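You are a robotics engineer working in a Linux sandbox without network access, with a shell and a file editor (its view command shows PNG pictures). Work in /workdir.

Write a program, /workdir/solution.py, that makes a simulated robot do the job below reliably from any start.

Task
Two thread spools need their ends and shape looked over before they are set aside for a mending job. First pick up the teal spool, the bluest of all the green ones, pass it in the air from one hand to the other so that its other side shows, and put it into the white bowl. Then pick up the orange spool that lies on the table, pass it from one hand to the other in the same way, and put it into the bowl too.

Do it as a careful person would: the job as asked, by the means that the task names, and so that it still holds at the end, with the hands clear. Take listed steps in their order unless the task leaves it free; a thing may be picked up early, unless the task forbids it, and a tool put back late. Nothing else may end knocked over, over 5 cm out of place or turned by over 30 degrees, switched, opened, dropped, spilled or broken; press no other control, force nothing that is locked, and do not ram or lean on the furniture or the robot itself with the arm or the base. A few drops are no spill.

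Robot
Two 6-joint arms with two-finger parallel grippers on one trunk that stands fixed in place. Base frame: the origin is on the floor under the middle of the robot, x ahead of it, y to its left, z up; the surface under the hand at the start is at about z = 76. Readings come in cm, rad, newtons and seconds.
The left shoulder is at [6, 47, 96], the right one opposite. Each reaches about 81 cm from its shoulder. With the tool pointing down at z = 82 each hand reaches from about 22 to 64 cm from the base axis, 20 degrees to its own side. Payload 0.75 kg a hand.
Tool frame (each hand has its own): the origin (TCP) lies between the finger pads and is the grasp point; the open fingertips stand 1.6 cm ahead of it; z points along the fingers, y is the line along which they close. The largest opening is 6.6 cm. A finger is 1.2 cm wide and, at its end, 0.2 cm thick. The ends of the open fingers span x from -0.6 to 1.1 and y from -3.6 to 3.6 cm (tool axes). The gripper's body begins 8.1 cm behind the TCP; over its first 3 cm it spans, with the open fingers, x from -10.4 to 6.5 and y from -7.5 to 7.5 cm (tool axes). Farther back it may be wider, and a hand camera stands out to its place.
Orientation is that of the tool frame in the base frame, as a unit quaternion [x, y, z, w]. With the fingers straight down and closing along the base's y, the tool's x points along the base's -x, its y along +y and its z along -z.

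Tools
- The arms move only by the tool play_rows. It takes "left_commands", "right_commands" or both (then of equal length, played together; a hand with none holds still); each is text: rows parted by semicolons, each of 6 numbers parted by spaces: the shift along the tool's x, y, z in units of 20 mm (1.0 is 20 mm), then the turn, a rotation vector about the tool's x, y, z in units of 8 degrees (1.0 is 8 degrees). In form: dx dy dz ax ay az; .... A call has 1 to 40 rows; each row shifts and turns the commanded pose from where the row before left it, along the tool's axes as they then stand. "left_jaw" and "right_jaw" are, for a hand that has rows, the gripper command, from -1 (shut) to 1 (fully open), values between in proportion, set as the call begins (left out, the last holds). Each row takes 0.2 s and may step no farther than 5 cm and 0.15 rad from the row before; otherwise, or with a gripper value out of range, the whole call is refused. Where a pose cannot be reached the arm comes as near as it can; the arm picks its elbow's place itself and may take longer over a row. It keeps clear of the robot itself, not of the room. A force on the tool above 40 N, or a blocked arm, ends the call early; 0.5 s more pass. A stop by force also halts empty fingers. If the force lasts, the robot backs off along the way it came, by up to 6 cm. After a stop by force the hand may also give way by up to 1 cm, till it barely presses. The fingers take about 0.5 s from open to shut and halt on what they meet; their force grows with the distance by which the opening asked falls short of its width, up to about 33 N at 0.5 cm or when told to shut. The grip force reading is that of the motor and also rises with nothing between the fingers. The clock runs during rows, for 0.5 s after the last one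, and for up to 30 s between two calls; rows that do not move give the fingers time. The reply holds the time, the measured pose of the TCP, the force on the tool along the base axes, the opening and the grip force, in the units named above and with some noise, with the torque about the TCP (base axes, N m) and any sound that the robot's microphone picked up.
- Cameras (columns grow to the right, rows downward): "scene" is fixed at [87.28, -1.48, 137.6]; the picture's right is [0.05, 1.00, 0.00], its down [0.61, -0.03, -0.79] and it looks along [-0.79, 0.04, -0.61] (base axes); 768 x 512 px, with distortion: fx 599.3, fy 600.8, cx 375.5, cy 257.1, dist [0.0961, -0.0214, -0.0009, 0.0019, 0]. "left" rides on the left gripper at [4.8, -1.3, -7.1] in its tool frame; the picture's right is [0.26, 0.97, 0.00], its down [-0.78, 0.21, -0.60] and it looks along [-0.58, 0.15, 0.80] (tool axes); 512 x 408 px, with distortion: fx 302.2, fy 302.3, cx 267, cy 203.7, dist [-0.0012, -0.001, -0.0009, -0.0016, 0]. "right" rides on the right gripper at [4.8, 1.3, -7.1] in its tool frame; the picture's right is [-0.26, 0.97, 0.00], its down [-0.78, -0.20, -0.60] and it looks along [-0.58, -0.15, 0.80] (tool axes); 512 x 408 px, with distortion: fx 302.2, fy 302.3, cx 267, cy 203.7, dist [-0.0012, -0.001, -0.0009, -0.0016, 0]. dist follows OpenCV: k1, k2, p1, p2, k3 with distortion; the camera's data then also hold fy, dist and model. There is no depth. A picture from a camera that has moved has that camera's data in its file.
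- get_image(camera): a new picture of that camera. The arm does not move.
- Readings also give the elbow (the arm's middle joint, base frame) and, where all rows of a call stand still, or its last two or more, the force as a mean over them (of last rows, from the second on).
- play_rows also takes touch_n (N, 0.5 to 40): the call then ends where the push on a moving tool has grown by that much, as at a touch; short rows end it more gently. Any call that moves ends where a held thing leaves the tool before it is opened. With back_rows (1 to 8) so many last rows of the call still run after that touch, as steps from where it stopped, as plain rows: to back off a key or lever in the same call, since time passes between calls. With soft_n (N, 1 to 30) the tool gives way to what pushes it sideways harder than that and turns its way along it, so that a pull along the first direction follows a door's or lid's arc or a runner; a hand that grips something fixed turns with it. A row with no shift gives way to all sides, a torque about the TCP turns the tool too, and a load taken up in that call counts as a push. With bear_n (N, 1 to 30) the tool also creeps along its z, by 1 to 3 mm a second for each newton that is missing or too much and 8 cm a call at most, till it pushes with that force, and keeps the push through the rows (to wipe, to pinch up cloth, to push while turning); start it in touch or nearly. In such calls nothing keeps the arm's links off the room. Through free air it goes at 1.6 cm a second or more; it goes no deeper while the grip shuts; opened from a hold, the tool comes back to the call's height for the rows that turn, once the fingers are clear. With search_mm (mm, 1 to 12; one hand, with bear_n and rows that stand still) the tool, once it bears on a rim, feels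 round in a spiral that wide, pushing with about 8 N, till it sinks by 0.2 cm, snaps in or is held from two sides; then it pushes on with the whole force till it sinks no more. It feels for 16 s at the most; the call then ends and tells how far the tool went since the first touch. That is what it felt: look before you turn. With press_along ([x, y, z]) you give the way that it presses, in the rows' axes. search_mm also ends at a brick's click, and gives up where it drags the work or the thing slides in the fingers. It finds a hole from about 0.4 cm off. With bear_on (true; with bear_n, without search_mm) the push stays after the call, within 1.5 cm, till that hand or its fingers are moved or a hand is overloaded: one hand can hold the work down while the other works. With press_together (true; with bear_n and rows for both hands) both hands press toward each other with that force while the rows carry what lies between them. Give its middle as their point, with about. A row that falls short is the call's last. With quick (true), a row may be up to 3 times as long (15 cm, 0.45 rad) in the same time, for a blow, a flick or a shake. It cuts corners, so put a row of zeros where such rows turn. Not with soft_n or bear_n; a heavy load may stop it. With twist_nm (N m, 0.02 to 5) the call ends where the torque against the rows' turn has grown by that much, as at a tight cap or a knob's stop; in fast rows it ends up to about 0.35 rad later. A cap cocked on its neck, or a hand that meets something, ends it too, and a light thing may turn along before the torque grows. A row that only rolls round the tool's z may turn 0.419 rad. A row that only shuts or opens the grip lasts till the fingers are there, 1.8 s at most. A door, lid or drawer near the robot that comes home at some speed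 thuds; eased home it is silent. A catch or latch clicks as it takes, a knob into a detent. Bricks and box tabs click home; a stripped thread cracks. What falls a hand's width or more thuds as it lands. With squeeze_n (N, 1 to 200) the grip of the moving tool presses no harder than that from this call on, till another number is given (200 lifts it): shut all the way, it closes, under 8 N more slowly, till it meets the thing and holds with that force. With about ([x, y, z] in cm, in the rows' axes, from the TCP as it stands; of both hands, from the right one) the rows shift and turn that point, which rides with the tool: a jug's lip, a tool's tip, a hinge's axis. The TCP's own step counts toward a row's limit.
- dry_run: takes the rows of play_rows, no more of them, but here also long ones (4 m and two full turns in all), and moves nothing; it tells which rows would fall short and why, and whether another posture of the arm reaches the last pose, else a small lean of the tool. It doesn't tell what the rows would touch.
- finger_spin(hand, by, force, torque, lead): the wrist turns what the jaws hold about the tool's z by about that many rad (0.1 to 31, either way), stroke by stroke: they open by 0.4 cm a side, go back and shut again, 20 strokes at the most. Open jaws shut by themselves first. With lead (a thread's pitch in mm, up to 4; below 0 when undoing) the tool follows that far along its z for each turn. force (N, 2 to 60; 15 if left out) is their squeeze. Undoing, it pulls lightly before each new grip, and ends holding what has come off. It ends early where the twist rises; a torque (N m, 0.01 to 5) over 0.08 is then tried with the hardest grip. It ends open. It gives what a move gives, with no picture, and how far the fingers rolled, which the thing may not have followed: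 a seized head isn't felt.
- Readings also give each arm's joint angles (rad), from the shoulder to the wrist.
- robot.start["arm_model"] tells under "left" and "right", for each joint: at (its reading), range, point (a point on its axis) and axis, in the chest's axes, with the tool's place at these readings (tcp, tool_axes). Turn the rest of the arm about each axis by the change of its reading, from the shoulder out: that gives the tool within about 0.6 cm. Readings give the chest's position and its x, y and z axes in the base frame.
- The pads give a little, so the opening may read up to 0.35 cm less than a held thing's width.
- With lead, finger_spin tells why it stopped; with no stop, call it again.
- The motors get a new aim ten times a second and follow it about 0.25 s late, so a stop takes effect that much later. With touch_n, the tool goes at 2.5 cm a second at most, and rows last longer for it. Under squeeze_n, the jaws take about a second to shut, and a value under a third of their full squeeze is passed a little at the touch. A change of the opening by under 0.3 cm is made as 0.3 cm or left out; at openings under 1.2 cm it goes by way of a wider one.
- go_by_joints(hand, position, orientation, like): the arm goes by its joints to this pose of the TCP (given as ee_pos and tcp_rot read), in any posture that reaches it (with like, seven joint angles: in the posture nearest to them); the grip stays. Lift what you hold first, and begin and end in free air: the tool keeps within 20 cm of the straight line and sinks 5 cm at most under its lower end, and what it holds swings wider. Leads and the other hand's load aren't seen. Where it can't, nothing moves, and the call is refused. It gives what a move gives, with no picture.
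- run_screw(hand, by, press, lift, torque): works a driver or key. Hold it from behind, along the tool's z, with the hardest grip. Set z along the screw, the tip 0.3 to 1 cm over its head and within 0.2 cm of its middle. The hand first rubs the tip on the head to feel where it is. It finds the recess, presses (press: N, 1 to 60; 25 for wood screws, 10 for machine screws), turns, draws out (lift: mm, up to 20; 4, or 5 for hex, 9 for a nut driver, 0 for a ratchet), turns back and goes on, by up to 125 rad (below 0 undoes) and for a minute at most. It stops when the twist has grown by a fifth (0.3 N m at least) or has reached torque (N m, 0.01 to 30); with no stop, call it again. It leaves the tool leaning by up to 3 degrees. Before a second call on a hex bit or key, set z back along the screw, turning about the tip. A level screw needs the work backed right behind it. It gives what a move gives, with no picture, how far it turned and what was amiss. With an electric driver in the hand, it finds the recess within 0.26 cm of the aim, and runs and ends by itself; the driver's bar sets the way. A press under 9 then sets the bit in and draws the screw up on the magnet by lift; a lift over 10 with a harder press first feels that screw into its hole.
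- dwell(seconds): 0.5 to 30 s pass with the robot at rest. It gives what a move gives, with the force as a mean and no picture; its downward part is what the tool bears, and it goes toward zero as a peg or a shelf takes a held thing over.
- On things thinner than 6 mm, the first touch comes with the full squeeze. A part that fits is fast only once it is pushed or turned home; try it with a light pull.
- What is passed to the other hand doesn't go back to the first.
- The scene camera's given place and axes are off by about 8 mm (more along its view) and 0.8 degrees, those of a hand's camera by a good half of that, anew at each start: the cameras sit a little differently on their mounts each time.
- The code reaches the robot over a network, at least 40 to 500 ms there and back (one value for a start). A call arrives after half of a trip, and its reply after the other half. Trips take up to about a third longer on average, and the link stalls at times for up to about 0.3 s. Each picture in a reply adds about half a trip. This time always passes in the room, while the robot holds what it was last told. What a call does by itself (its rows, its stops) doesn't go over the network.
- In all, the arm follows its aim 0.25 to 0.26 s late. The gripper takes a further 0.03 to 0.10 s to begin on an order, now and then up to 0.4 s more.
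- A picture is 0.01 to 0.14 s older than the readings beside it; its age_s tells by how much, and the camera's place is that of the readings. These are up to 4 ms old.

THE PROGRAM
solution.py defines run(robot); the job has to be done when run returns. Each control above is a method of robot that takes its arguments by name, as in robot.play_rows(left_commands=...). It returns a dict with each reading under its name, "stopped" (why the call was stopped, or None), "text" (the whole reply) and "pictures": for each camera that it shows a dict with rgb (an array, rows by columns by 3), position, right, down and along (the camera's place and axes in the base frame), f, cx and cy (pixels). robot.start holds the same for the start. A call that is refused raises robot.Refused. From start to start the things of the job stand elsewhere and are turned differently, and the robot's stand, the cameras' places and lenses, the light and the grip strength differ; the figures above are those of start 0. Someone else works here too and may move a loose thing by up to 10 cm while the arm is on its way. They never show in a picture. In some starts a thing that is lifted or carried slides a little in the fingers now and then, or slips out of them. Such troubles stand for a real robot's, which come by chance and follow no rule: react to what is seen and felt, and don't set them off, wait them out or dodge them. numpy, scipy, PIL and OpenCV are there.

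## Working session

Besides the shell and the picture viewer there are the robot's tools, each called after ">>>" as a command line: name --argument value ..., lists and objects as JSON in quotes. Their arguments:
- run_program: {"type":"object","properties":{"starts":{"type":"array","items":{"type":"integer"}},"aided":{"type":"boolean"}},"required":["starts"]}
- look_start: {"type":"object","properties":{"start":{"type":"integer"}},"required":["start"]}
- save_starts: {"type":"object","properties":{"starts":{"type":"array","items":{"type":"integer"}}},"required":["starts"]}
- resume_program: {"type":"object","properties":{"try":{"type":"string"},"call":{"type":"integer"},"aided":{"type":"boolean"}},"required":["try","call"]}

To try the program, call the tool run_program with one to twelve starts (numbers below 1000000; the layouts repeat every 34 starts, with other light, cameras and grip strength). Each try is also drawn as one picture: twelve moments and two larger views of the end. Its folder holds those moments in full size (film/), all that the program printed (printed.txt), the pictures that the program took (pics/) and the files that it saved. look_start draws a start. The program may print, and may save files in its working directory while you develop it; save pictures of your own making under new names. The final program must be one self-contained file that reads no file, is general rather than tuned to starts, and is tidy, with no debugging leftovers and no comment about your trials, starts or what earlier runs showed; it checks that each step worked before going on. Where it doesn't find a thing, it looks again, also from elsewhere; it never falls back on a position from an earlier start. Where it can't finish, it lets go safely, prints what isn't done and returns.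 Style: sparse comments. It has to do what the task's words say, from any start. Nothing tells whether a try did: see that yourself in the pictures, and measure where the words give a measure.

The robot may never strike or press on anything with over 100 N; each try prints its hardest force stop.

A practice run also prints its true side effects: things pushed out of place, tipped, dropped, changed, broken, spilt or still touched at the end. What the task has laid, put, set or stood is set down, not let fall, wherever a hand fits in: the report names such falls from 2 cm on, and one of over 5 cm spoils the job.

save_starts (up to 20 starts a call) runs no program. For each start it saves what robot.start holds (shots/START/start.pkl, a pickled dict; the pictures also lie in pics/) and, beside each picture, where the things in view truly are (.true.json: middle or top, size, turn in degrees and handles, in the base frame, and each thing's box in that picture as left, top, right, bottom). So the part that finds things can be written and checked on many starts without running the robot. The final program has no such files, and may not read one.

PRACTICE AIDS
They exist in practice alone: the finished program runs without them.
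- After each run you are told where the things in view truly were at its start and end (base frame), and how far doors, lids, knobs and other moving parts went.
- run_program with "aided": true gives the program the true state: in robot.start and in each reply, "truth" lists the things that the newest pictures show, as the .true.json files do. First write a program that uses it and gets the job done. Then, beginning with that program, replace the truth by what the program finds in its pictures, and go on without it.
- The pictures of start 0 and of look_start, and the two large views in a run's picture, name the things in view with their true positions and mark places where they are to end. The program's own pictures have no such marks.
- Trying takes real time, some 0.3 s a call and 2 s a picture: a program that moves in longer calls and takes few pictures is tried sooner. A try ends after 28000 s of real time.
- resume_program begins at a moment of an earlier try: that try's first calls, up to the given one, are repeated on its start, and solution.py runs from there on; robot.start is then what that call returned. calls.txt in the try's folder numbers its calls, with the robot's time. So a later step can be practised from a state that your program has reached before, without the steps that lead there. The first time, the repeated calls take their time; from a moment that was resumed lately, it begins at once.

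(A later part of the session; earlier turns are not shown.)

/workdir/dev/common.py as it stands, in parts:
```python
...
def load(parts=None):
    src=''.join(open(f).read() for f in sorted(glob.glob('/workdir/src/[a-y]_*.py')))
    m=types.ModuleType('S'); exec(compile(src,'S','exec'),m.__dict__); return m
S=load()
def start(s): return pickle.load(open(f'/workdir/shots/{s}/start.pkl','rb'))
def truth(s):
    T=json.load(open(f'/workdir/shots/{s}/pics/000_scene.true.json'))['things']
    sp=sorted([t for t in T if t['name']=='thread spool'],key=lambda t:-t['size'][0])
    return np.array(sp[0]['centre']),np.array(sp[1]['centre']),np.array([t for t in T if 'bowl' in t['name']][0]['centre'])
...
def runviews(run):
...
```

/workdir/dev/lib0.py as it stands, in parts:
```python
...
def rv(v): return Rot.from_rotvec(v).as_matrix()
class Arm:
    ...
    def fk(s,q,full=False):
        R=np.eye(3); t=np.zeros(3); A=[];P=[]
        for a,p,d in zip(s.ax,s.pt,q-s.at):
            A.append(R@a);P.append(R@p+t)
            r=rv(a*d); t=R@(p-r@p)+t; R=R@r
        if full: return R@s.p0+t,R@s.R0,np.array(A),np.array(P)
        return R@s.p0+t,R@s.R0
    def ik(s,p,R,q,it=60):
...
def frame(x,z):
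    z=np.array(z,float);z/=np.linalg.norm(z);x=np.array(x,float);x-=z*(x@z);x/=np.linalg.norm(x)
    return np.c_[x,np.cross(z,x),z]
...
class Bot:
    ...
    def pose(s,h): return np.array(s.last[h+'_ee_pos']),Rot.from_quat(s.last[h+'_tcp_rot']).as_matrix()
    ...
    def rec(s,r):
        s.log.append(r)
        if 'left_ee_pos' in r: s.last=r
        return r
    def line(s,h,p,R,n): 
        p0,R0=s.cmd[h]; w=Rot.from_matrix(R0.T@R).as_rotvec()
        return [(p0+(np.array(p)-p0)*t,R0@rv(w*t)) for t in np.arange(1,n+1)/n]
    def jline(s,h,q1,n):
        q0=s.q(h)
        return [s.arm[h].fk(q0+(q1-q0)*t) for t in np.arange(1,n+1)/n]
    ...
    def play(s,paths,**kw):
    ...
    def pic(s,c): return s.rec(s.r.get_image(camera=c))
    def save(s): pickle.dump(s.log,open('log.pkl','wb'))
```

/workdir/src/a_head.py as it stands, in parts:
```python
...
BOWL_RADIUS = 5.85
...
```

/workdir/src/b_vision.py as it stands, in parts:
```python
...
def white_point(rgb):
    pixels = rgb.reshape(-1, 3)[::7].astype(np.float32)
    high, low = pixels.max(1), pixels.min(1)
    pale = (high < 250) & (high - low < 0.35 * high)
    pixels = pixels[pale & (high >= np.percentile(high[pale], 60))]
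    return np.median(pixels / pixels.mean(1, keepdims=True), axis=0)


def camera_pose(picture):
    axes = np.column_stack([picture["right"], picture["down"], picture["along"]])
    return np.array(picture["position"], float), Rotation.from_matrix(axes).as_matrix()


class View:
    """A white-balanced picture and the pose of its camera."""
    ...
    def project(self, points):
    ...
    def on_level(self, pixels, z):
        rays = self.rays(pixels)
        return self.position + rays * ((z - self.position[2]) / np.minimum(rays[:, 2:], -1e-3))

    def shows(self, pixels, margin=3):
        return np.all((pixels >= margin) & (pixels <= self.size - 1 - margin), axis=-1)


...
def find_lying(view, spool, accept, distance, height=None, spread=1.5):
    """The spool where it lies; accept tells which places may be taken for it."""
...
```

View /workdir/dev/h.png

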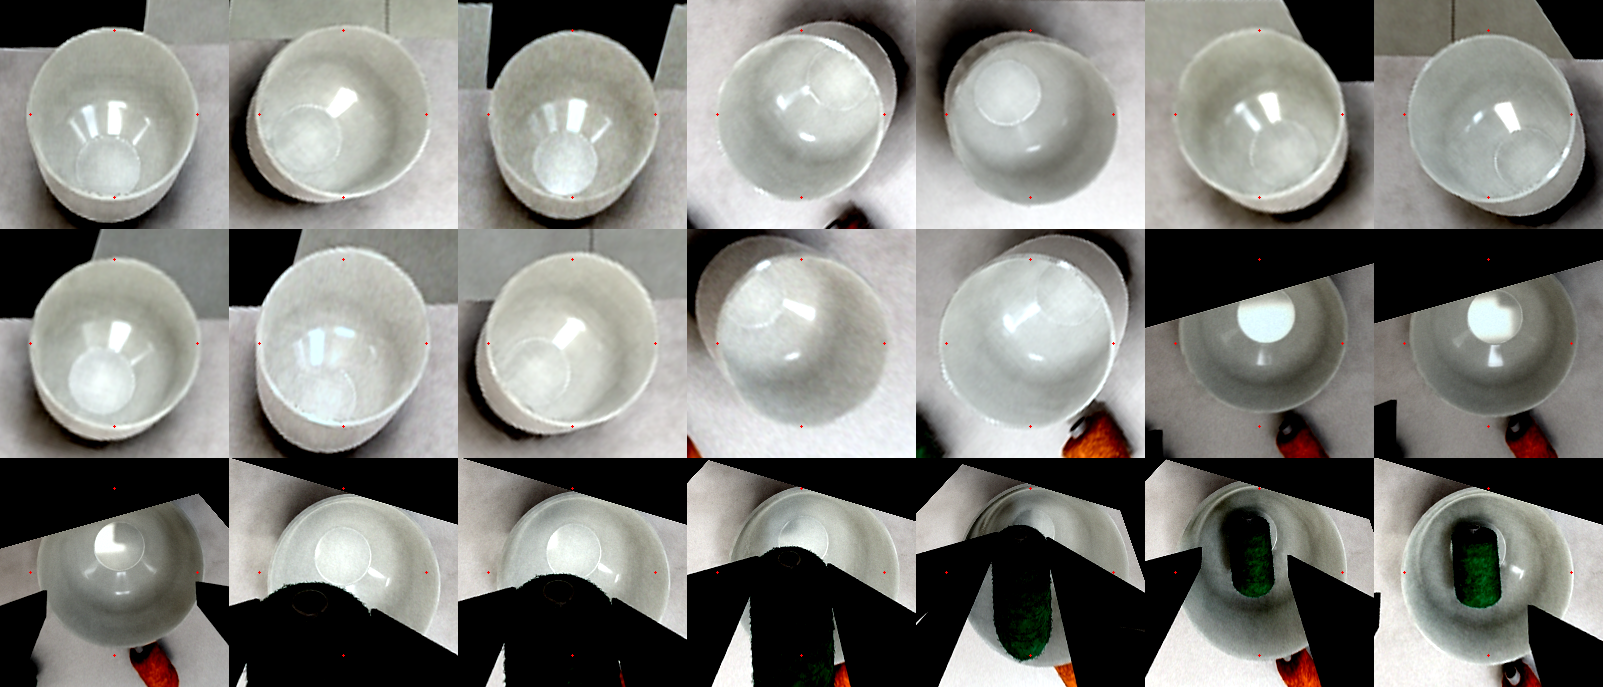

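```bash
cd /workdir/dev; sed -i 's/^BOWL_RADIUS = .*/BOWL_RADIUS = 5.9/' ../src/a_head.py; cat > ../src/c_bowl.py <<'EOF'
def edge_field(rgb, usable):
    """Thin edges of light and tint, as complex numbers that hold twice their direction."""
    light = rgb.mean(2) + 5
    field = 0
    for channel in (np.log(light), 2.5 * (rgb[..., 1] + 5 - light) / light):
        channel = cv2.GaussianBlur(channel, (0, 0), 1.2)
        field = field + (cv2.Sobel(channel, -1, 0, 1) / 8 + 1j * cv2.Sobel(channel, -1, 1, 0) / 8) ** 2
    power = np.abs(field).astype(np.float32)
    rows, columns = np.indices(power.shape, dtype=np.float32)
    step = np.exp(0.5j * np.angle(field)).astype(np.complex64)
    for side in (-1, 1):
        usable = usable & (power >= cv2.remap(power, columns + side * step.imag, rows + side * step.real,
                                              cv2.INTER_LINEAR))
    return field / (power + 0.004 ** 2) * usable


def find_bowl(view, around, reach, size_spread=0.1):
    """The middle of the bowl's rim within reach of a place, or None."""
    distance = np.linalg.norm(view.position - around)
    cell = max(0.06, distance / view.focal)
    ticks = np.arange(-reach - 1.2 * BOWL_RADIUS, reach + 1.2 * BOWL_RADIUS, cell)
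    ground = around + np.stack([*np.meshgrid(ticks, ticks, indexing="ij"), np.zeros((len(ticks),) * 2)], -1)
    pixels = view.project(ground).astype(np.float32)
    flatten = lambda image: cv2.remap(image, pixels[..., 0], pixels[..., 1], cv2.INTER_LINEAR)
    bright = np.percentile(view.value, 90)
    pale = (flatten(view.value) > 0.3 * bright) & (flatten(view.saturation) < 0.3) & view.shows(pixels)
    usable = cv2.erode(pale.astype(np.uint8), np.ones((5, 5), np.uint8)) > 0
    edges = edge_field(flatten(cv2.GaussianBlur(view.rgb, (0, 0), 0.6)), usable)

    count = int(1.2 * BOWL_RADIUS / cell)
    span = np.arange(-count, count + 1) * cell
    spoke = span[:, None] + 1j * span
    gather = lambda image, kernel: cv2.filter2D(image.astype(np.float32), -1, kernel.astype(np.float32),
                                                borderType=cv2.BORDER_CONSTANT)
    ring = lambda radius: np.exp(-0.5 * ((np.abs(spoke) - radius) / cell) ** 2) * cell / (2 * np.pi * radius)
    near = np.hypot(*np.meshgrid(ticks, ticks)) < reach
    best = (0, None, None, None)
    for scale in 1 + size_spread * np.linspace(-1, 1, 1 + 2 * int(size_spread * BOWL_RADIUS / cell + 0.5)):
        lip = ring(scale * BOWL_RADIUS) + 0.5 * ring(scale * (BOWL_RADIUS - BOWL_LIP))
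        kernel = lip * np.exp(2j * np.angle(spoke))
        score = (gather(edges.real, kernel.real) + gather(edges.imag, kernel.imag)) * near
        spot = np.unravel_index(score.argmax(), score.shape)
        if score[spot] > best[0]:
            best = (score[spot], spot, scale, gather(usable, lip / lip.sum())[spot])
    score, spot, scale, share = best
    if DEBUG: DEBUG.append((score, share, scale))
    if spot is None or share < 0.25 or score < 0.2 or score < 0.35 * share:
        return None
    return view.position + (ground[spot] - view.position) / scale


EOF
sed -i 's/^BOWL_RIM_Z = .*/&\nBOWL_LIP = 0.3\nDEBUG = None/' ../src/a_head.py
cat > t_bowl.py <<'EOF'
from common import *
E=[]
for s in range(40):
    d=start(s); pic=d['pictures']['scene']; v=S.View(pic,S.white_point(pic['rgb']),S.camera_pose(pic)); T=truth(s)
    r=S.find_lying(v,S.ORANGE,lambda c:True,80,spread=0.01)
    t0=time.time(); S.DEBUG=[0]
    b=S.find_bowl(v,np.array([42,0,81.]),28,0.03); t1=time.time()
    b2=S.find_bowl(v,np.array([45,-27,81.]),14,0.03); b3=S.find_bowl(v,np.array([55,25,81.]),16,0.03)
    if b is not None: b=v.on_level(v.project(b),81)[0]; E.append(b-T[2]-(r.centre-T[1]))
    print(s,E[-1] if b is not None else None,np.array(S.DEBUG[1]),'%.2f'%(t1-t0),'false',[np.array(x[:2],float) for x in S.DEBUG[2:]],b2,b3)
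print(np.mean(E,0),np.std(E,0))
V=runviews('004_start0')
for i,c,v,tp,last,r in V:
    if c!='scene' and i in (0,31,33,35,63,65,67,69,71,74,76,78):
        t0=time.time(); b=S.find_bowl(v,np.array([32.9,3.1,81.]),4,0.12); print(i,c,b,np.array(S.DEBUG[-1],float),'%.2f'%(time.time()-t0), v.position)
EOF
python3 t_bowl.py
```

```text
0 [-0.   -0.17  2.35] [0.83 0.93 1.03] 0.18 false [array([0.21, 1.  ]), array([0.13, 1.  ])] None None
1 [-0.18 -0.17  2.35] [0.94 1.   1.03] 0.12 false [array([0.21, 0.67]), array([0.26, 0.91])] None None
2 [0.55 0.33 2.35] [0.6  1.   0.97] 0.11 false [array([0.22, 1.  ]), array([0.2 , 0.71])] None None
3 [ 0.14 -0.04  2.35] [0.94 1.   1.  ] 0.12 false [array([0.23, 1.  ]), array([0.13, 0.12])] None None
4 [ 0.57 -0.09  2.35] [0.76 1.   1.03] 0.14 false [array([0.22, 1.  ]), array([0.15, 1.  ])] None None
5 [ 0.56 -0.1   2.35] [0.77 0.99 0.97] 0.14 false [array([0.25, 1.  ]), array([0.17, 0.92])] None None
6 [-0.05  0.1   2.35] [0.74 0.91 1.03] 0.15 false [array([0.22, 1.  ]), array([0.17, 1.  ])] None None
7 [0.56 0.16 2.35] [0.9 1.  1. ] 0.11 false [array([0.15, 0.5 ]), array([0.19, 0.5 ])] None None
8 [ 0.1  -0.1   2.35] [0.9  1.   1.03] 0.14 false [array([0.19, 1.  ]), array([0.29, 0.77])] None [56.78 29.27 82.86]
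9 [0.17 0.17 2.35] [0.87 0.96 1.  ] 0.13 false [array([0.19, 1.  ]), array([0.16, 0.7 ])] None None
10 [0.52 0.07 2.35] [0.73 1.   0.97] 0.10 false [array([0.24, 1.  ]), array([0.18, 0.72])] None None
11 [-0.17 -0.08  2.35] [0.94 1.   1.  ] 0.12 false [array([0.25, 0.62]), array([0.16, 0.27])] [ 54.96 -20.96  81.  ] None
12 [ 0.22 -0.14  2.35] [0.92 1.   1.  ] 0.12 false [array([0.27, 1.  ]), array([0.24, 0.91])] None None
13 [-0.04  0.2   2.35] [0.82 1.   1.03] 0.14 false [array([0.21, 1.  ]), array([0.25, 0.72])] None [56.97 31.86 82.66]
14 [-0.19  0.08  2.35] [0.71 0.8  1.03] 0.19 false [array([0.24, 1.  ]), array([0.1, 1. ])] None None
15 [ 0.28 -0.28  2.35] [0.78 1.   0.97] 0.09 false [array([0.3, 0.6]), array([0.12, 1.  ])] [ 57.15 -24.95  83.59] None
16 [0.1  0.37 2.35] [0.75 1.   0.97] 0.11 false [array([0.24, 1.  ]), array([0.28, 0.92])] None None
17 [0.08 0.14 2.35] [0.81 0.84 1.01] 0.27 false [array([0.24, 0.57]), array([0.12, 0.78])] [ 57.14 -20.4   81.  ] None
18 [ 0.14 -0.22  2.35] [0.73 1.   1.  ] 0.13 false [array([0.22, 1.  ]), array([0.16, 1.  ])] None None
19 [-0.17  0.3   2.35] [0.94 1.   1.03] 0.31 false [array([0.14, 1.  ]), array([0.2, 0.6])] None None
20 [ 0.1  -0.17  2.35] [0.69 0.99 1.  ] 0.13 false [array([0.22, 1.  ]), array([0.17, 0.57])] None None
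21 [ 0.37 -0.16  2.35] [0.73 1.   0.97] 0.15 false [array([0.19, 1.  ]), array([0.12, 1.  ])] None None
22 [-0.24 -0.08  2.35] [0.89 1.   1.03] 0.16 false [array([0.21, 1.  ]), array([0.17, 0.3 ])] None None
23 [ 0.64 -0.24  2.35] [0.76 1.   1.  ] 0.13 false [array([0.19, 1.  ]), array([0.2 , 0.67])] None None
24 [0.25 0.11 2.35] [1.04 1.   1.  ] 0.28 false [array([0.23, 1.  ]), array([0.1 , 0.69])] None None
25 [ 0.1  -0.23  2.35] [1.01 1.   1.  ] 0.32 false [array([0.19, 1.  ]), array([0.1 , 0.47])] None None
26 [-0.09 -0.06  2.35] [0.87 0.91 1.03] 0.18 false [array([0.23, 1.  ]), array([0.19, 1.  ])] None None
27 [-0.49  0.07  2.35] [0.87 1.   1.03] 0.15 false [array([0.24, 0.66]), array([0.2 , 0.88])] [ 53.43 -17.44  83.1 ] None
28 [ 1.9  -0.67  2.35] [0.73 1.   0.97] 0.09 false [array([0.22, 1.  ]), array([0.25, 0.81])] None None
29 [ 0.13 -0.03  2.35] [0.78 0.98 1.  ] 0.15 false [array([0.21, 1.  ]), array([0.12, 1.  ])] None None
30 [-0.14 -0.01  2.35] [0.71 0.98 1.03] 0.15 false [array([0.2, 1. ]), array([0.22, 0.66])] None None
31 [-0.19 -0.31  2.35] [0.92 1.   1.  ] 0.11 false [array([0.19, 1.  ]), array([0.27, 0.95])] None None
32 [-0.44 -0.3   2.35] [0.81 1.   1.01] 0.29 false [array([0.19, 1.  ]), array([0.1, 1. ])] None None
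33 [-0.26  0.08  2.35] [0.9  1.   1.03] 0.16 false [array([0.14, 0.44]), array([0.41, 0.94])] None [61.87 37.1  79.21]
34 [-0.31 -0.2   2.35] [0.92 1.   1.03] 0.16 false [array([0.23, 0.62]), array([0.14, 0.82])] [ 54.98 -21.46  81.  ] None
35 [-0.13 -0.14  2.35] [0.89 1.   1.  ] 0.17 false [array([0.14, 1.  ]), array([0.37, 0.97])] None [70.57 27.91 79.23]
36 [0.17 0.31 2.35] [0.74 1.   0.97] 0.12 false [array([0.19, 1.  ]), array([0.22, 0.66])] None None
37 [ 0.27 -0.24  2.35] [0.76 1.   0.97] 0.15 false [array([0.28, 1.  ]), array([0.15, 0.87])] None None
38 [-0.06 -0.17  2.35] [0.87 1.   1.03] 0.14 false [array([0.16, 0.71]), array([0.27, 0.86])] None None
39 [-0.11 -0.05  2.35] [0.72 0.86 1.03] 0.16 false [array([0.17, 0.98]), array([0.23, 0.79])] None None
[ 0.12 -0.05  2.35] [0.4  0.21 0.  ]
0 right [33.83  2.91 79.62] [0.37 0.4  0.95] 0.10 [ 28.83 -10.37 106.48]
0 left [32.32  3.15 81.47] [0.5  0.48 1.02] 0.11 [ 28.39  12.84 108.86]
31 left [32.16  3.55 80.35] [0.65 0.62 0.97] 0.17 [ 25.78   4.88 104.67]
33 left [32.4   3.66 80.6 ] [0.57 0.65 0.98] 0.30 [26.36  3.95 98.85]
35 left [32.72  3.62 80.51] [0.44 0.64 0.96] 0.38 [27.23  3.16 92.82]
63 right [33.98  3.96 80.61] [0.45 0.6  0.98] 0.26 [23.18  0.12 98.5 ]
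65 right [33.76  4.11 80.54] [0.41 0.53 0.97] 0.36 [23.8   0.97 95.87]
67 right [32.99  4.28 80.67] [0.42 0.41 0.97] 0.38 [24.51  1.51 91.7 ]
69 right [32.6   4.06 81.07] [0.38 0.43 1.01] 0.39 [24.97  1.87 88.57]
71 right [32.56  3.97 81.53] [0.27 0.31 1.11] 0.37 [25.44  2.46 86.32]
74 right [32.31  3.5  81.43] [0.26 0.33 1.09] 0.39 [25.57  2.44 86.27]
76 right [32.66  3.1  81.1 ] [0.51 0.63 1.01] 0.41 [24.56  1.4  90.86]
78 right [33.34  3.21 81.  ] [0.65 0.83 1.  ] 0.27 [23.09 -0.13 98.14]
```

```bash
cd /workdir; python3 - <<'EOF'
import sys,pickle; sys.path.insert(0,'dev')
from lib0 import *
L=pickle.load(open('runs/004_start0/log.pkl','rb'))
for h in ('left','right'):
    a=Arm(L[0],h); E=[]
    for r in L:
        if h+'_ee_pos' in r:
            p,R=a.fk(np.array(r[h+'_joint angles'])[a.keep]); E.append(np.r_[r[h+'_ee_pos']-p,np.degrees(Rot.from_matrix(Rot.from_quat(r[h+'_tcp_rot']).as_matrix()@R.T).as_rotvec())])
    print(h,np.mean(E,0),np.std(E,0),np.abs(E).max(0))
EOF
cp dev/lib0.py solution.py; cat >> solution.py <<'EOF'
def run(robot):
    b=Bot(robot)
    T=robot.start['truth']
    bowl=np.array([t for t in T if 'bowl' in t['name']][0]['centre'])
    def go(h,p,R,n=None,**kw):
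        p=np.array(p,float); p0,R0=b.cmd[h]
        n=n or int(max(2,np.linalg.norm(p-p0)/2.5,np.linalg.norm(Rot.from_matrix(R0.T@R).as_rotvec())/0.12)+1)
        return b.play({h:b.line(h,p,R,n)},**kw)
    R=frame([-1,0,0],[0,0,-1])
    go('left',[35,28,98],R)
    go('right',[36,-24,90],R); go('right',[36,-24,96],R); go('right',[36,-24,82],R); go('right',[36,-24,81],R)
    r=go('right',[36,-24,75.5],R,n=20,touch_n=5); print(r['text'][:200], r['right_wrist_force'])
    b.cmd['right']=b.pose('right'); p,R1=b.cmd['right']
    go('right',p,R1); go('right',p+[0,0,6],R1); go('right',p+[0,0,3],R1);go('right',p+[0,0,16],R1)
    r=b.rec(robot.go_by_joints(hand='right',position=[36,-24,95],orientation=[0,1,0,0])); print(r['time_s'],r['right_ee_pos'],r['stopped'])
    b.cmd['right']=(np.array([36,-24,95.]),R)
    go('right',[36,-24,99],R); go('right',[36,-24,95],R)
    # side view of the bowl
    Rs=rv([0.95,0,0])@frame([0,-1,0],[0,0,-1])
    q,e=b.arm['right'].ik(np.array([bowl[0]+2,bowl[1]-16,92]),Rs,np.array([.64,.74,1.65,1.2,1.15,-1.5])); print(q,e)
    b.play({'right':b.jline('right',q,25)})
    go('right',[bowl[0]+2,bowl[1]-15,81.5],Rs); b.pic('right'); b.pic('scene')
    Rs=rv([1.2,0,0])@frame([0,-1,0],[0,0,-1])
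    go('right',[bowl[0]+2,bowl[1]-15,83],Rs); b.pic('right')
    go('right',[bowl[0]+2,bowl[1]-16,92],Rs)
    b.save()
EOF
```

```text
left [ 0.   -0.02 -0.01  0.    0.01 -0.  ] [0.03 0.02 0.03 0.06 0.07 0.06] [0.07 0.07 0.09 0.13 0.16 0.14]
right [ 0.03 -0.03 -0.01 -0.03 -0.    0.02] [0.02 0.03 0.03 0.07 0.05 0.06] [0.07 0.07 0.07 0.13 0.12 0.18]
```

>>> run_program --starts '[3,7]' --aided true

```text
start 3: the program ran to its end; ended at 36 s after 20 calls; force stops 0; side effects: none; picture: runs/005_start3/film.png
truly, at the start (base frame, cm): thread spool middle [44.6, -3.4, 77.8], turned -60.0 degrees; damping bowl middle [31.3, 9.4, 78.6], turned 171.0 degrees; thread spool middle [44.5, 10.5, 77.4], turned -60.0 degrees; moss green thread spool middle [56.8, 22.8, 77.5], turned 34.0 degrees; forest green thread spool middle [59.6, 24.5, 77.5], turned 33.0 degrees; lint roller middle [61.9, 34.6, 78.5], turned 1.0 degrees; button middle [54.7, -16.2, 76.6], turned -90.0 degrees; forest green thread spool middle [60.1, 14.4, 77.5], turned 33.0 degrees; button middle [55.8, -18.9, 76.6], turned -40.0 degrees; forest green thread spool middle [62.8, 15.8, 77.5], turned 33.0 degrees; button middle [54.9, -23.7, 76.6], turned 10.0 degrees; button tray middle [57.0, -20.0, 76.9], turned -87.0 degrees; button middle [58.9, -16.6, 76.6], turned 60.0 degrees; felt patch middle [57.1, 43.5, 76.1], turned -85.0 degrees; button middle [57.4, -21.2, 76.6], turned 110.0 degrees; taped forest green thread spool middle [65.4, 17.6, 77.6], turned 33.0 degrees
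truly, at the end (base frame, cm): thread spool middle [44.6, -3.4, 77.8], turned -60.0 degrees; damping bowl middle [31.3, 9.4, 78.6], turned 171.0 degrees; thread spool middle [44.5, 10.5, 77.4], turned -60.0 degrees; button middle [54.7, -16.2, 76.6], turned -90.0 degrees; button middle [55.8, -18.9, 76.6], turned -40.0 degrees; moss green thread spool middle [56.8, 22.8, 77.5], turned 34.0 degrees; button tray middle [57.0, -20.0, 76.9], turned -87.0 degrees; button middle [54.9, -23.7, 76.6], turned 10.0 degrees; button middle [58.9, -16.6, 76.6], turned 60.0 degrees; button middle [57.4, -21.2, 76.6], turned 110.0 degrees; lint roller middle [61.9, 34.6, 78.5], turned 1.0 degrees; forest green thread spool middle [59.6, 24.5, 77.5], turned 33.0 degrees; button middle [59.2, -23.8, 76.6], turned 160.0 degrees; felt patch middle [57.1, 43.5, 76.1], turned -85.0 degrees; forest green thread spool middle [60.1, 14.4, 77.5], turned 33.0 degrees; tailors chalk middle [55.2, -31.9, 76.3], turned -70.0 degrees
2   1] dq [  -2  -98  295   -2 -187   -1] op 6.6 0.2 
t=3.8 r cmd [ 36. -24.  90.] err [-0.01  0.24 -0.53] lag mrad [ -2 -20  10  -4  -5   0] dq [-271 -185  738    5 -551 -270] op 6.6 0.0 
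t=5.3 r cmd [ 36. -24.  96.] err [-0.28 -0.16 -1.06] lag mrad [  1 -14 -17  -4  10   4] dq [ -3 -83 -84   0 174  -4] op 6.6 0.1 
t=7.3 r cmd [ 36. -24.  82.] err [0.27 0.32 0.8 ] lag mrad [ 0 18  6 -4 -4  4] dq [   1  200  176    0 -417    0] op 6.6 0.0 
t=8.7 r cmd [ 36. -24.  81.] err [0.3  0.35 0.71] lag mrad [ 0 13  8 -4 -4  4] dq [  0  27   4   0 -29   0] op 6.6 0.1 
t=12.9 r cmd [ 36.  -24.   75.5] err [0.27 0.35 2.27] lag mrad [ -2  57   6  -4 -47   1] dq [   2   94   16    0 -109    2] op 6.58 0.0 stopped in row 17 (right hand): the force on the tool changed by as much as was asked; the commanded pose now lies on the row's line, as far along as the tool got
time_s: 12.9
left_ee_pos: [34.95, 28.01, 97.67]
left_tcp_rot: [0.003, 1.0, 0.006, -0.006]
left_wrist_force: [2.5, -2.1, 1.7]
left_torque: [-0.03, 0.18, 0.03]
left_opening: 6.6
left_gripper_force: 0.0
 [-3.5, -1.3, -0.3]
t=14.3 r cmd [ 36.27 -23.65  77.77] err [0.   0.   0.01] lag mrad [-1  1 -1  1  1 -1] dq [0 0 0 0 0 0] op 6.6 0.1 
t=15.8 r cmd [ 36.27 -23.65  83.77] err [-0.5  -0.28 -1.03] lag mrad [ -3 -20 -12   0   7   0] dq [   2 -119  -21    0  166    0] op 6.6 0.1 
t=17.4 r cmd [ 36.27 -23.65  80.77] err [0.1  0.19 0.67] lag mrad [-3 19 -1  1 -3 -1] dq [  0  28  10   0 -78   0] op 6.6 0.1 
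t=19.4 r cmd [ 36.27 -23.65  93.77] err [-0.28 -0.2  -0.97] lag mrad [ -1 -17 -12   1   3   0] dq [  -2 -199 -150   -2  389    2] op 6.6 0.0 
20.5 [35.58, -24.16, 93.36] None
t=22.0 r cmd [ 36. -24.  99.] err [-0.26 -0.08 -1.76] lag mrad [  0 -33 -18  -2   7   0] dq [ -2 -35 -91   0 126   0] op 6.6 0.0 
t=23.4 r cmd [ 36. -24.  95.] err [-0.08 -0.03  0.05] lag mrad [ 1  2 -1 -2 -3  2] dq [  -1    1   75    0 -117   -2] op 6.6 0.1 
[ 0.72  0.27  2.01  1.43  0.66 -1.98] 8.165880992133408e-07
t=29.3 r cmd [33.3 -6.6 92. ] err [ 0.02 -0.17 -0.22] lag mrad [ 3 -1 -3  3 -3 -1] dq [   68   154   224  1423  -567 -2625] op 6.6 0.0 
t=31.1 r cmd [33.3 -5.6 81.5] err [-0.13 -0.48 -0.42] lag mrad [  5   1 -12   6   5  -1] dq [  19  281    9  380   -7 -464] op 6.6 0.0 
t=33.5 r cmd [33.3 -5.6 83. ] err [-0.1  -0.08 -0.33] lag mrad [-2 -3 -2  4  8  7] dq [ -42   63   40  240  271 -271] op 6.6 0.2 
t=35.6 r cmd [33.3 -6.6 92. ] err [-0.34  0.05 -1.58] lag mrad [ -5 -34  -1   0   1   6] dq [ -19 -241   38 -191  -69  283] op 6.6 0.1

start 7: the program ran to its end; ended at 32 s after 20 calls; force stops 0; side effects: none; picture: runs/005_start7/film.png
truly, at the start (base frame, cm): thread spool middle [44.6, -18.4, 77.8], turned -60.0 degrees; damping bowl middle [29.7, 3.5, 78.6], turned 94.0 degrees; thread spool middle [44.5, -4.5, 77.4], turned -60.0 degrees; moss green thread spool middle [56.8, 7.8, 77.5], turned 34.0 degrees; forest green thread spool middle [59.6, 9.5, 77.5], turned 33.0 degrees; lint roller middle [61.9, 19.6, 78.5], turned 1.0 degrees; button middle [54.7, -31.2, 76.6], turned -90.0 degrees; forest green thread spool middle [60.1, -0.6, 77.5], turned 33.0 degrees; felt patch middle [57.1, 28.5, 76.1], turned -85.0 degrees; button middle [55.8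, -33.9, 76.6], turned -40.0 degrees; forest green thread spool middle [62.8, 0.8, 77.5], turned 33.0 degrees; button middle [58.9, -31.6, 76.6], turned 60.0 degrees; button tray middle [57.0, -35.0, 76.9], turned -87.0 degrees; button middle [54.9, -38.7, 76.6], turned 10.0 degrees; taped bottle green thread spool middle [60.9, -8.4, 77.7], turned 34.0 degrees; button middle [57.4, -36.2, 76.6], turned 110.0 degrees
truly, at the end (base frame, cm): damping bowl middle [29.7, 3.5, 78.6], turned 94.0 degrees; thread spool middle [44.5, -4.5, 77.4], turned -60.0 degrees; felt patch middle [57.1, 28.5, 76.1], turned -85.0 degrees; lint roller middle [61.9, 19.6, 78.5], turned 1.0 degrees; taped bottle green thread spool middle [60.9, -8.4, 77.7], turned 34.0 degrees; forest green thread spool middle [60.1, -0.6, 77.5], turned 33.0 degrees; stitch length dial middle [64.4, 45.1, 97.8], turned to -20.0 degrees (shut -60.0, open 60.0); stitch pattern dial middle [64.4, 45.1, 89.5], turned to -60.0 degrees (shut -60.0, open 60.0); moss green thread spool middle [56.8, 7.8, 77.5], turned 34.0 degrees; leaf green thread spool middle [64.0, -13.1, 77.7], turned 33.0 degrees; taped bottle green thread spool middle [63.6, -6.4, 77.7], turned 34.0 degrees; button middle [58.9, -31.6, 76.6], turned 60.0 degrees; power switch middle [60.6, 46.1, 79.6], slid to 0.0 (shut 0.0, open 2.2); forest green thread spool middle [59.6, 9.5, 77.5], turned 33.0 degrees; forest green thread spool middle [62.8, 0.8, 77.5], turned 33.0 degrees; button tray middle [57.0, -35.0, 76.9], turned -87.0 degrees
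truly, parts that move: stitch length dial turns from -60 (shut) to 60 (open) degrees: -20 at the start, -20 to -20 on the way, -20 at the end; handwheel turns from 0 (shut) to 360 (open) degrees: -0 at the start, -0 to -0 on the way, -0 at the end; lint roller drum turns from 0 (shut) to 360 (open) degrees: 0 at the start, 0 to 0 on the way, 0 at the end; stitch pattern dial turns from -60 (shut) to 60 (open) degrees: -60 at the start, -60 to -60 on the way, -60 at the end; power switch slides from 0 (shut) to 22 (open) mm: 0 at the start, 0 to 0 on the way, 0 at the end
0    5 -176 -326] op 6.61 0.0 
t=4.0 r cmd [ 36. -24.  90.] err [0.04 0.39 0.8 ] lag mrad [ -7  13  13  -2 -11  -5] dq [ -51   31  481    1 -538  -51] op 6.61 0.2 
t=5.3 r cmd [ 36. -24.  96.] err [-0.34 -0.11 -1.34] lag mrad [ -2 -22 -18  -1  12  -1] dq [ -5 -43 -80  -1 166  -4] op 6.61 0.1 
t=7.1 r cmd [ 36. -24.  82.] err [0.08 0.27 0.85] lag mrad [-2 22  3 -2 -9 -1] dq [   0  188  178    1 -410   -1] op 6.61 0.0 
t=8.3 r cmd [ 36. -24.  81.] err [0.21 0.3  0.64] lag mrad [-2 13  7 -2 -6  1] dq [  0  32   2   0 -32  -2] op 6.61 0.1 
t=12.4 r cmd [ 36.  -24.   75.5] err [0.29 0.34 2.22] lag mrad [  0  55   6  -2 -46   3] dq [  -2   96   14    0 -111   -2] op 6.59 0.0 stopped in row 17 (right hand): the force on the tool changed by as much as was asked; the commanded pose now lies on the row's line, as far along as the tool got
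time_s: 12.4
left_ee_pos: [35.01, 27.93, 97.81]
left_tcp_rot: [-0.003, 1.0, 0.002, -0.006]
left_wrist_force: [3.7, -0.7, 2.8]
left_torque: [0.0, 0.15, 0.03]
left_opening: 6.61
left_gripper_force: 0.0
 [-2.5, -2.3, 0.6]
t=13.7 r cmd [ 36.29 -23.66  77.72] err [0.   0.01 0.01] lag mrad [ 1  0  1 -1 -2  0] dq [0 0 0 2 0 0] op 6.61 0.1 
t=14.9 r cmd [ 36.29 -23.66  83.72] err [-0.52 -0.35 -1.31] lag mrad [ -1 -27 -13   1  12  -1] dq [   2 -114  -18   -2  158    2] op 6.61 0.2 
t=16.1 r cmd [ 36.29 -23.66  80.72] err [0.26 0.33 0.69] lag mrad [-3 12 10  1 -8 -2] dq [  2  28  -2   0 -68   0] op 6.61 0.0 
t=18.0 r cmd [ 36.29 -23.66  93.72] err [-0.05 -0.16 -1.25] lag mrad [  2 -29  -4   0   4   2] dq [  -5 -194 -146    0  383   -2] op 6.61 0.1 
18.9 [35.68, -24.25, 93.21] None
t=20.1 r cmd [ 36. -24.  99.] err [-0.17 -0.32 -2.01] lag mrad [  3 -36 -23   3  12   5] dq [ -2 -35 -85  -4 126  -1] op 6.61 0.0 
t=21.4 r cmd [ 36. -24.  95.] err [-0.1  -0.23 -0.17] lag mrad [ 3  2 -7  3  1  4] dq [   0   -2   76    0 -117    1] op 6.61 0.1 
[ 0.62  0.15  2.21  1.45  0.73 -2.1 ] 1.6313140057143406e-06
t=27.0 r cmd [ 31.7 -12.5  92. ] err [ 0.05  0.1  -0.07] lag mrad [ -3  -3   6   8   3 -10] dq [  -30    30   402  1444  -499 -2736] op 6.61 0.0 
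t=28.6 r cmd [ 31.7 -11.5  81.5] err [-0.04 -0.39 -0.41] lag mrad [ 2 -1 -5  8 14 -7] dq [  20  321   19  391    0 -498] op 6.61 0.0 
t=30.4 r cmd [ 31.7 -11.5  83. ] err [ 0.11  0.04 -0.21] lag mrad [-4  0  2 -3 13  5] dq [ -56   77   30  174  291 -230] op 6.61 0.0 
t=32.0 r cmd [ 31.7 -12.5  92. ] err [-0.02 -0.11 -1.28] lag mrad [  5 -37   1   3  -7   8] dq [ -37 -272   35 -204  -59  312] op 6.61 0.1
```

```bash
cd /workdir; ls; ls src dev runs; cat src/a_head.py
```

```text
dev
pics
runs
shots
solution.py
src
start0
dev:
common.py
finger.pkl
fingerfit.py
h.png
huemap.py
hues.py
kin.py
lib0.py
m.png
mont.py
ov0.png
ov12.png
ov24.png
ov36.png
overview.py
overview.txt
s.png
t_bowl.py
t_dims.py
t_held.py
t_rect.py
t_start.py
tips.py

runs:
003_start0
004_start0
005_start3
005_start7

src:
a_head.py
b_vision.py
c_bowl.py
"""Pass the teal spool, then the orange one, from hand to hand and lay them in the white bowl.

Lengths are in cm and angles in rad. A pose is a pair (position, rotation matrix).
"""
from collections import namedtuple

import cv2
import numpy as np
from scipy.ndimage import map_coordinates
from scipy.optimize import least_squares
from scipy.spatial.transform import Rotation

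TABLE_Z = 76.0
UP = np.array([0.0, 0.0, 1.0])

# Radius and half length of the wound thread, and the band of hues that it may show.
Spool = namedtuple("Spool", "name radius half hues")
TEAL = Spool("teal spool", 1.75, 2.33, (110, 185))
ORANGE = Spool("orange spool", 1.45, 2.28, (14, 40))
SPOOL_EDGE = 0.2
CORE_HALF = 2.9
TEAL_HUE = 150

BOWL_RADIUS = 5.9
BOWL_RIM_Z = TABLE_Z + 5.0
BOWL_LIP = 0.3
DEBUG = None

MAX_OPENING = 6.6
# Three outline edges of a finger in the tool frame; y counts from its pad outward.
FINGER_EDGES = np.array([[[0.874, 0.301, 1.6], [1.512, 1.604, -1.5]],
                         [[0.8, 0.0, 1.6], [-0.05, 0.0, 1.6]],
                         [[-0.092, 0.0, 1.6], [-1.733, 0.448, -3.0]]])

# A spool as seen: its middle, its axis and its hue.
Sight = namedtuple("Sight", "centre axis hue")


class Failure(Exception):
    """A step that didn't work."""


def unit(v):
    v = np.asarray(v, float)
    return v / np.linalg.norm(v)


def turn(vector):
    return Rotation.from_rotvec(vector).as_matrix()


def turn_between(a, b):
    """Rotation vector, in the axes of a, that takes a to b."""
    return Rotation.from_matrix(a.T @ b).as_rotvec()


def frame(x, z):
    """Rotation with this x axis and a z axis as near to z as that allows."""
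    x = unit(x)
    y = unit(np.cross(z, x))
    return np.column_stack([x, y, np.cross(x, y)])


def across(axis):
    return frame(axis, np.eye(3)[np.argmin(np.abs(axis))])[:, 1:].T


def heading(angle):
    return np.array([np.cos(angle), np.sin(angle), 0.0])


def sample(image, pixels):
    return map_coordinates(image, [pixels[..., 1], pixels[..., 0]], order=1, cval=np.nan)


def tame(residuals):
    """Residuals of a fit with the pull of outliers taken away."""
    return np.sign(residuals) * np.sqrt(np.log1p(residuals ** 2))
```

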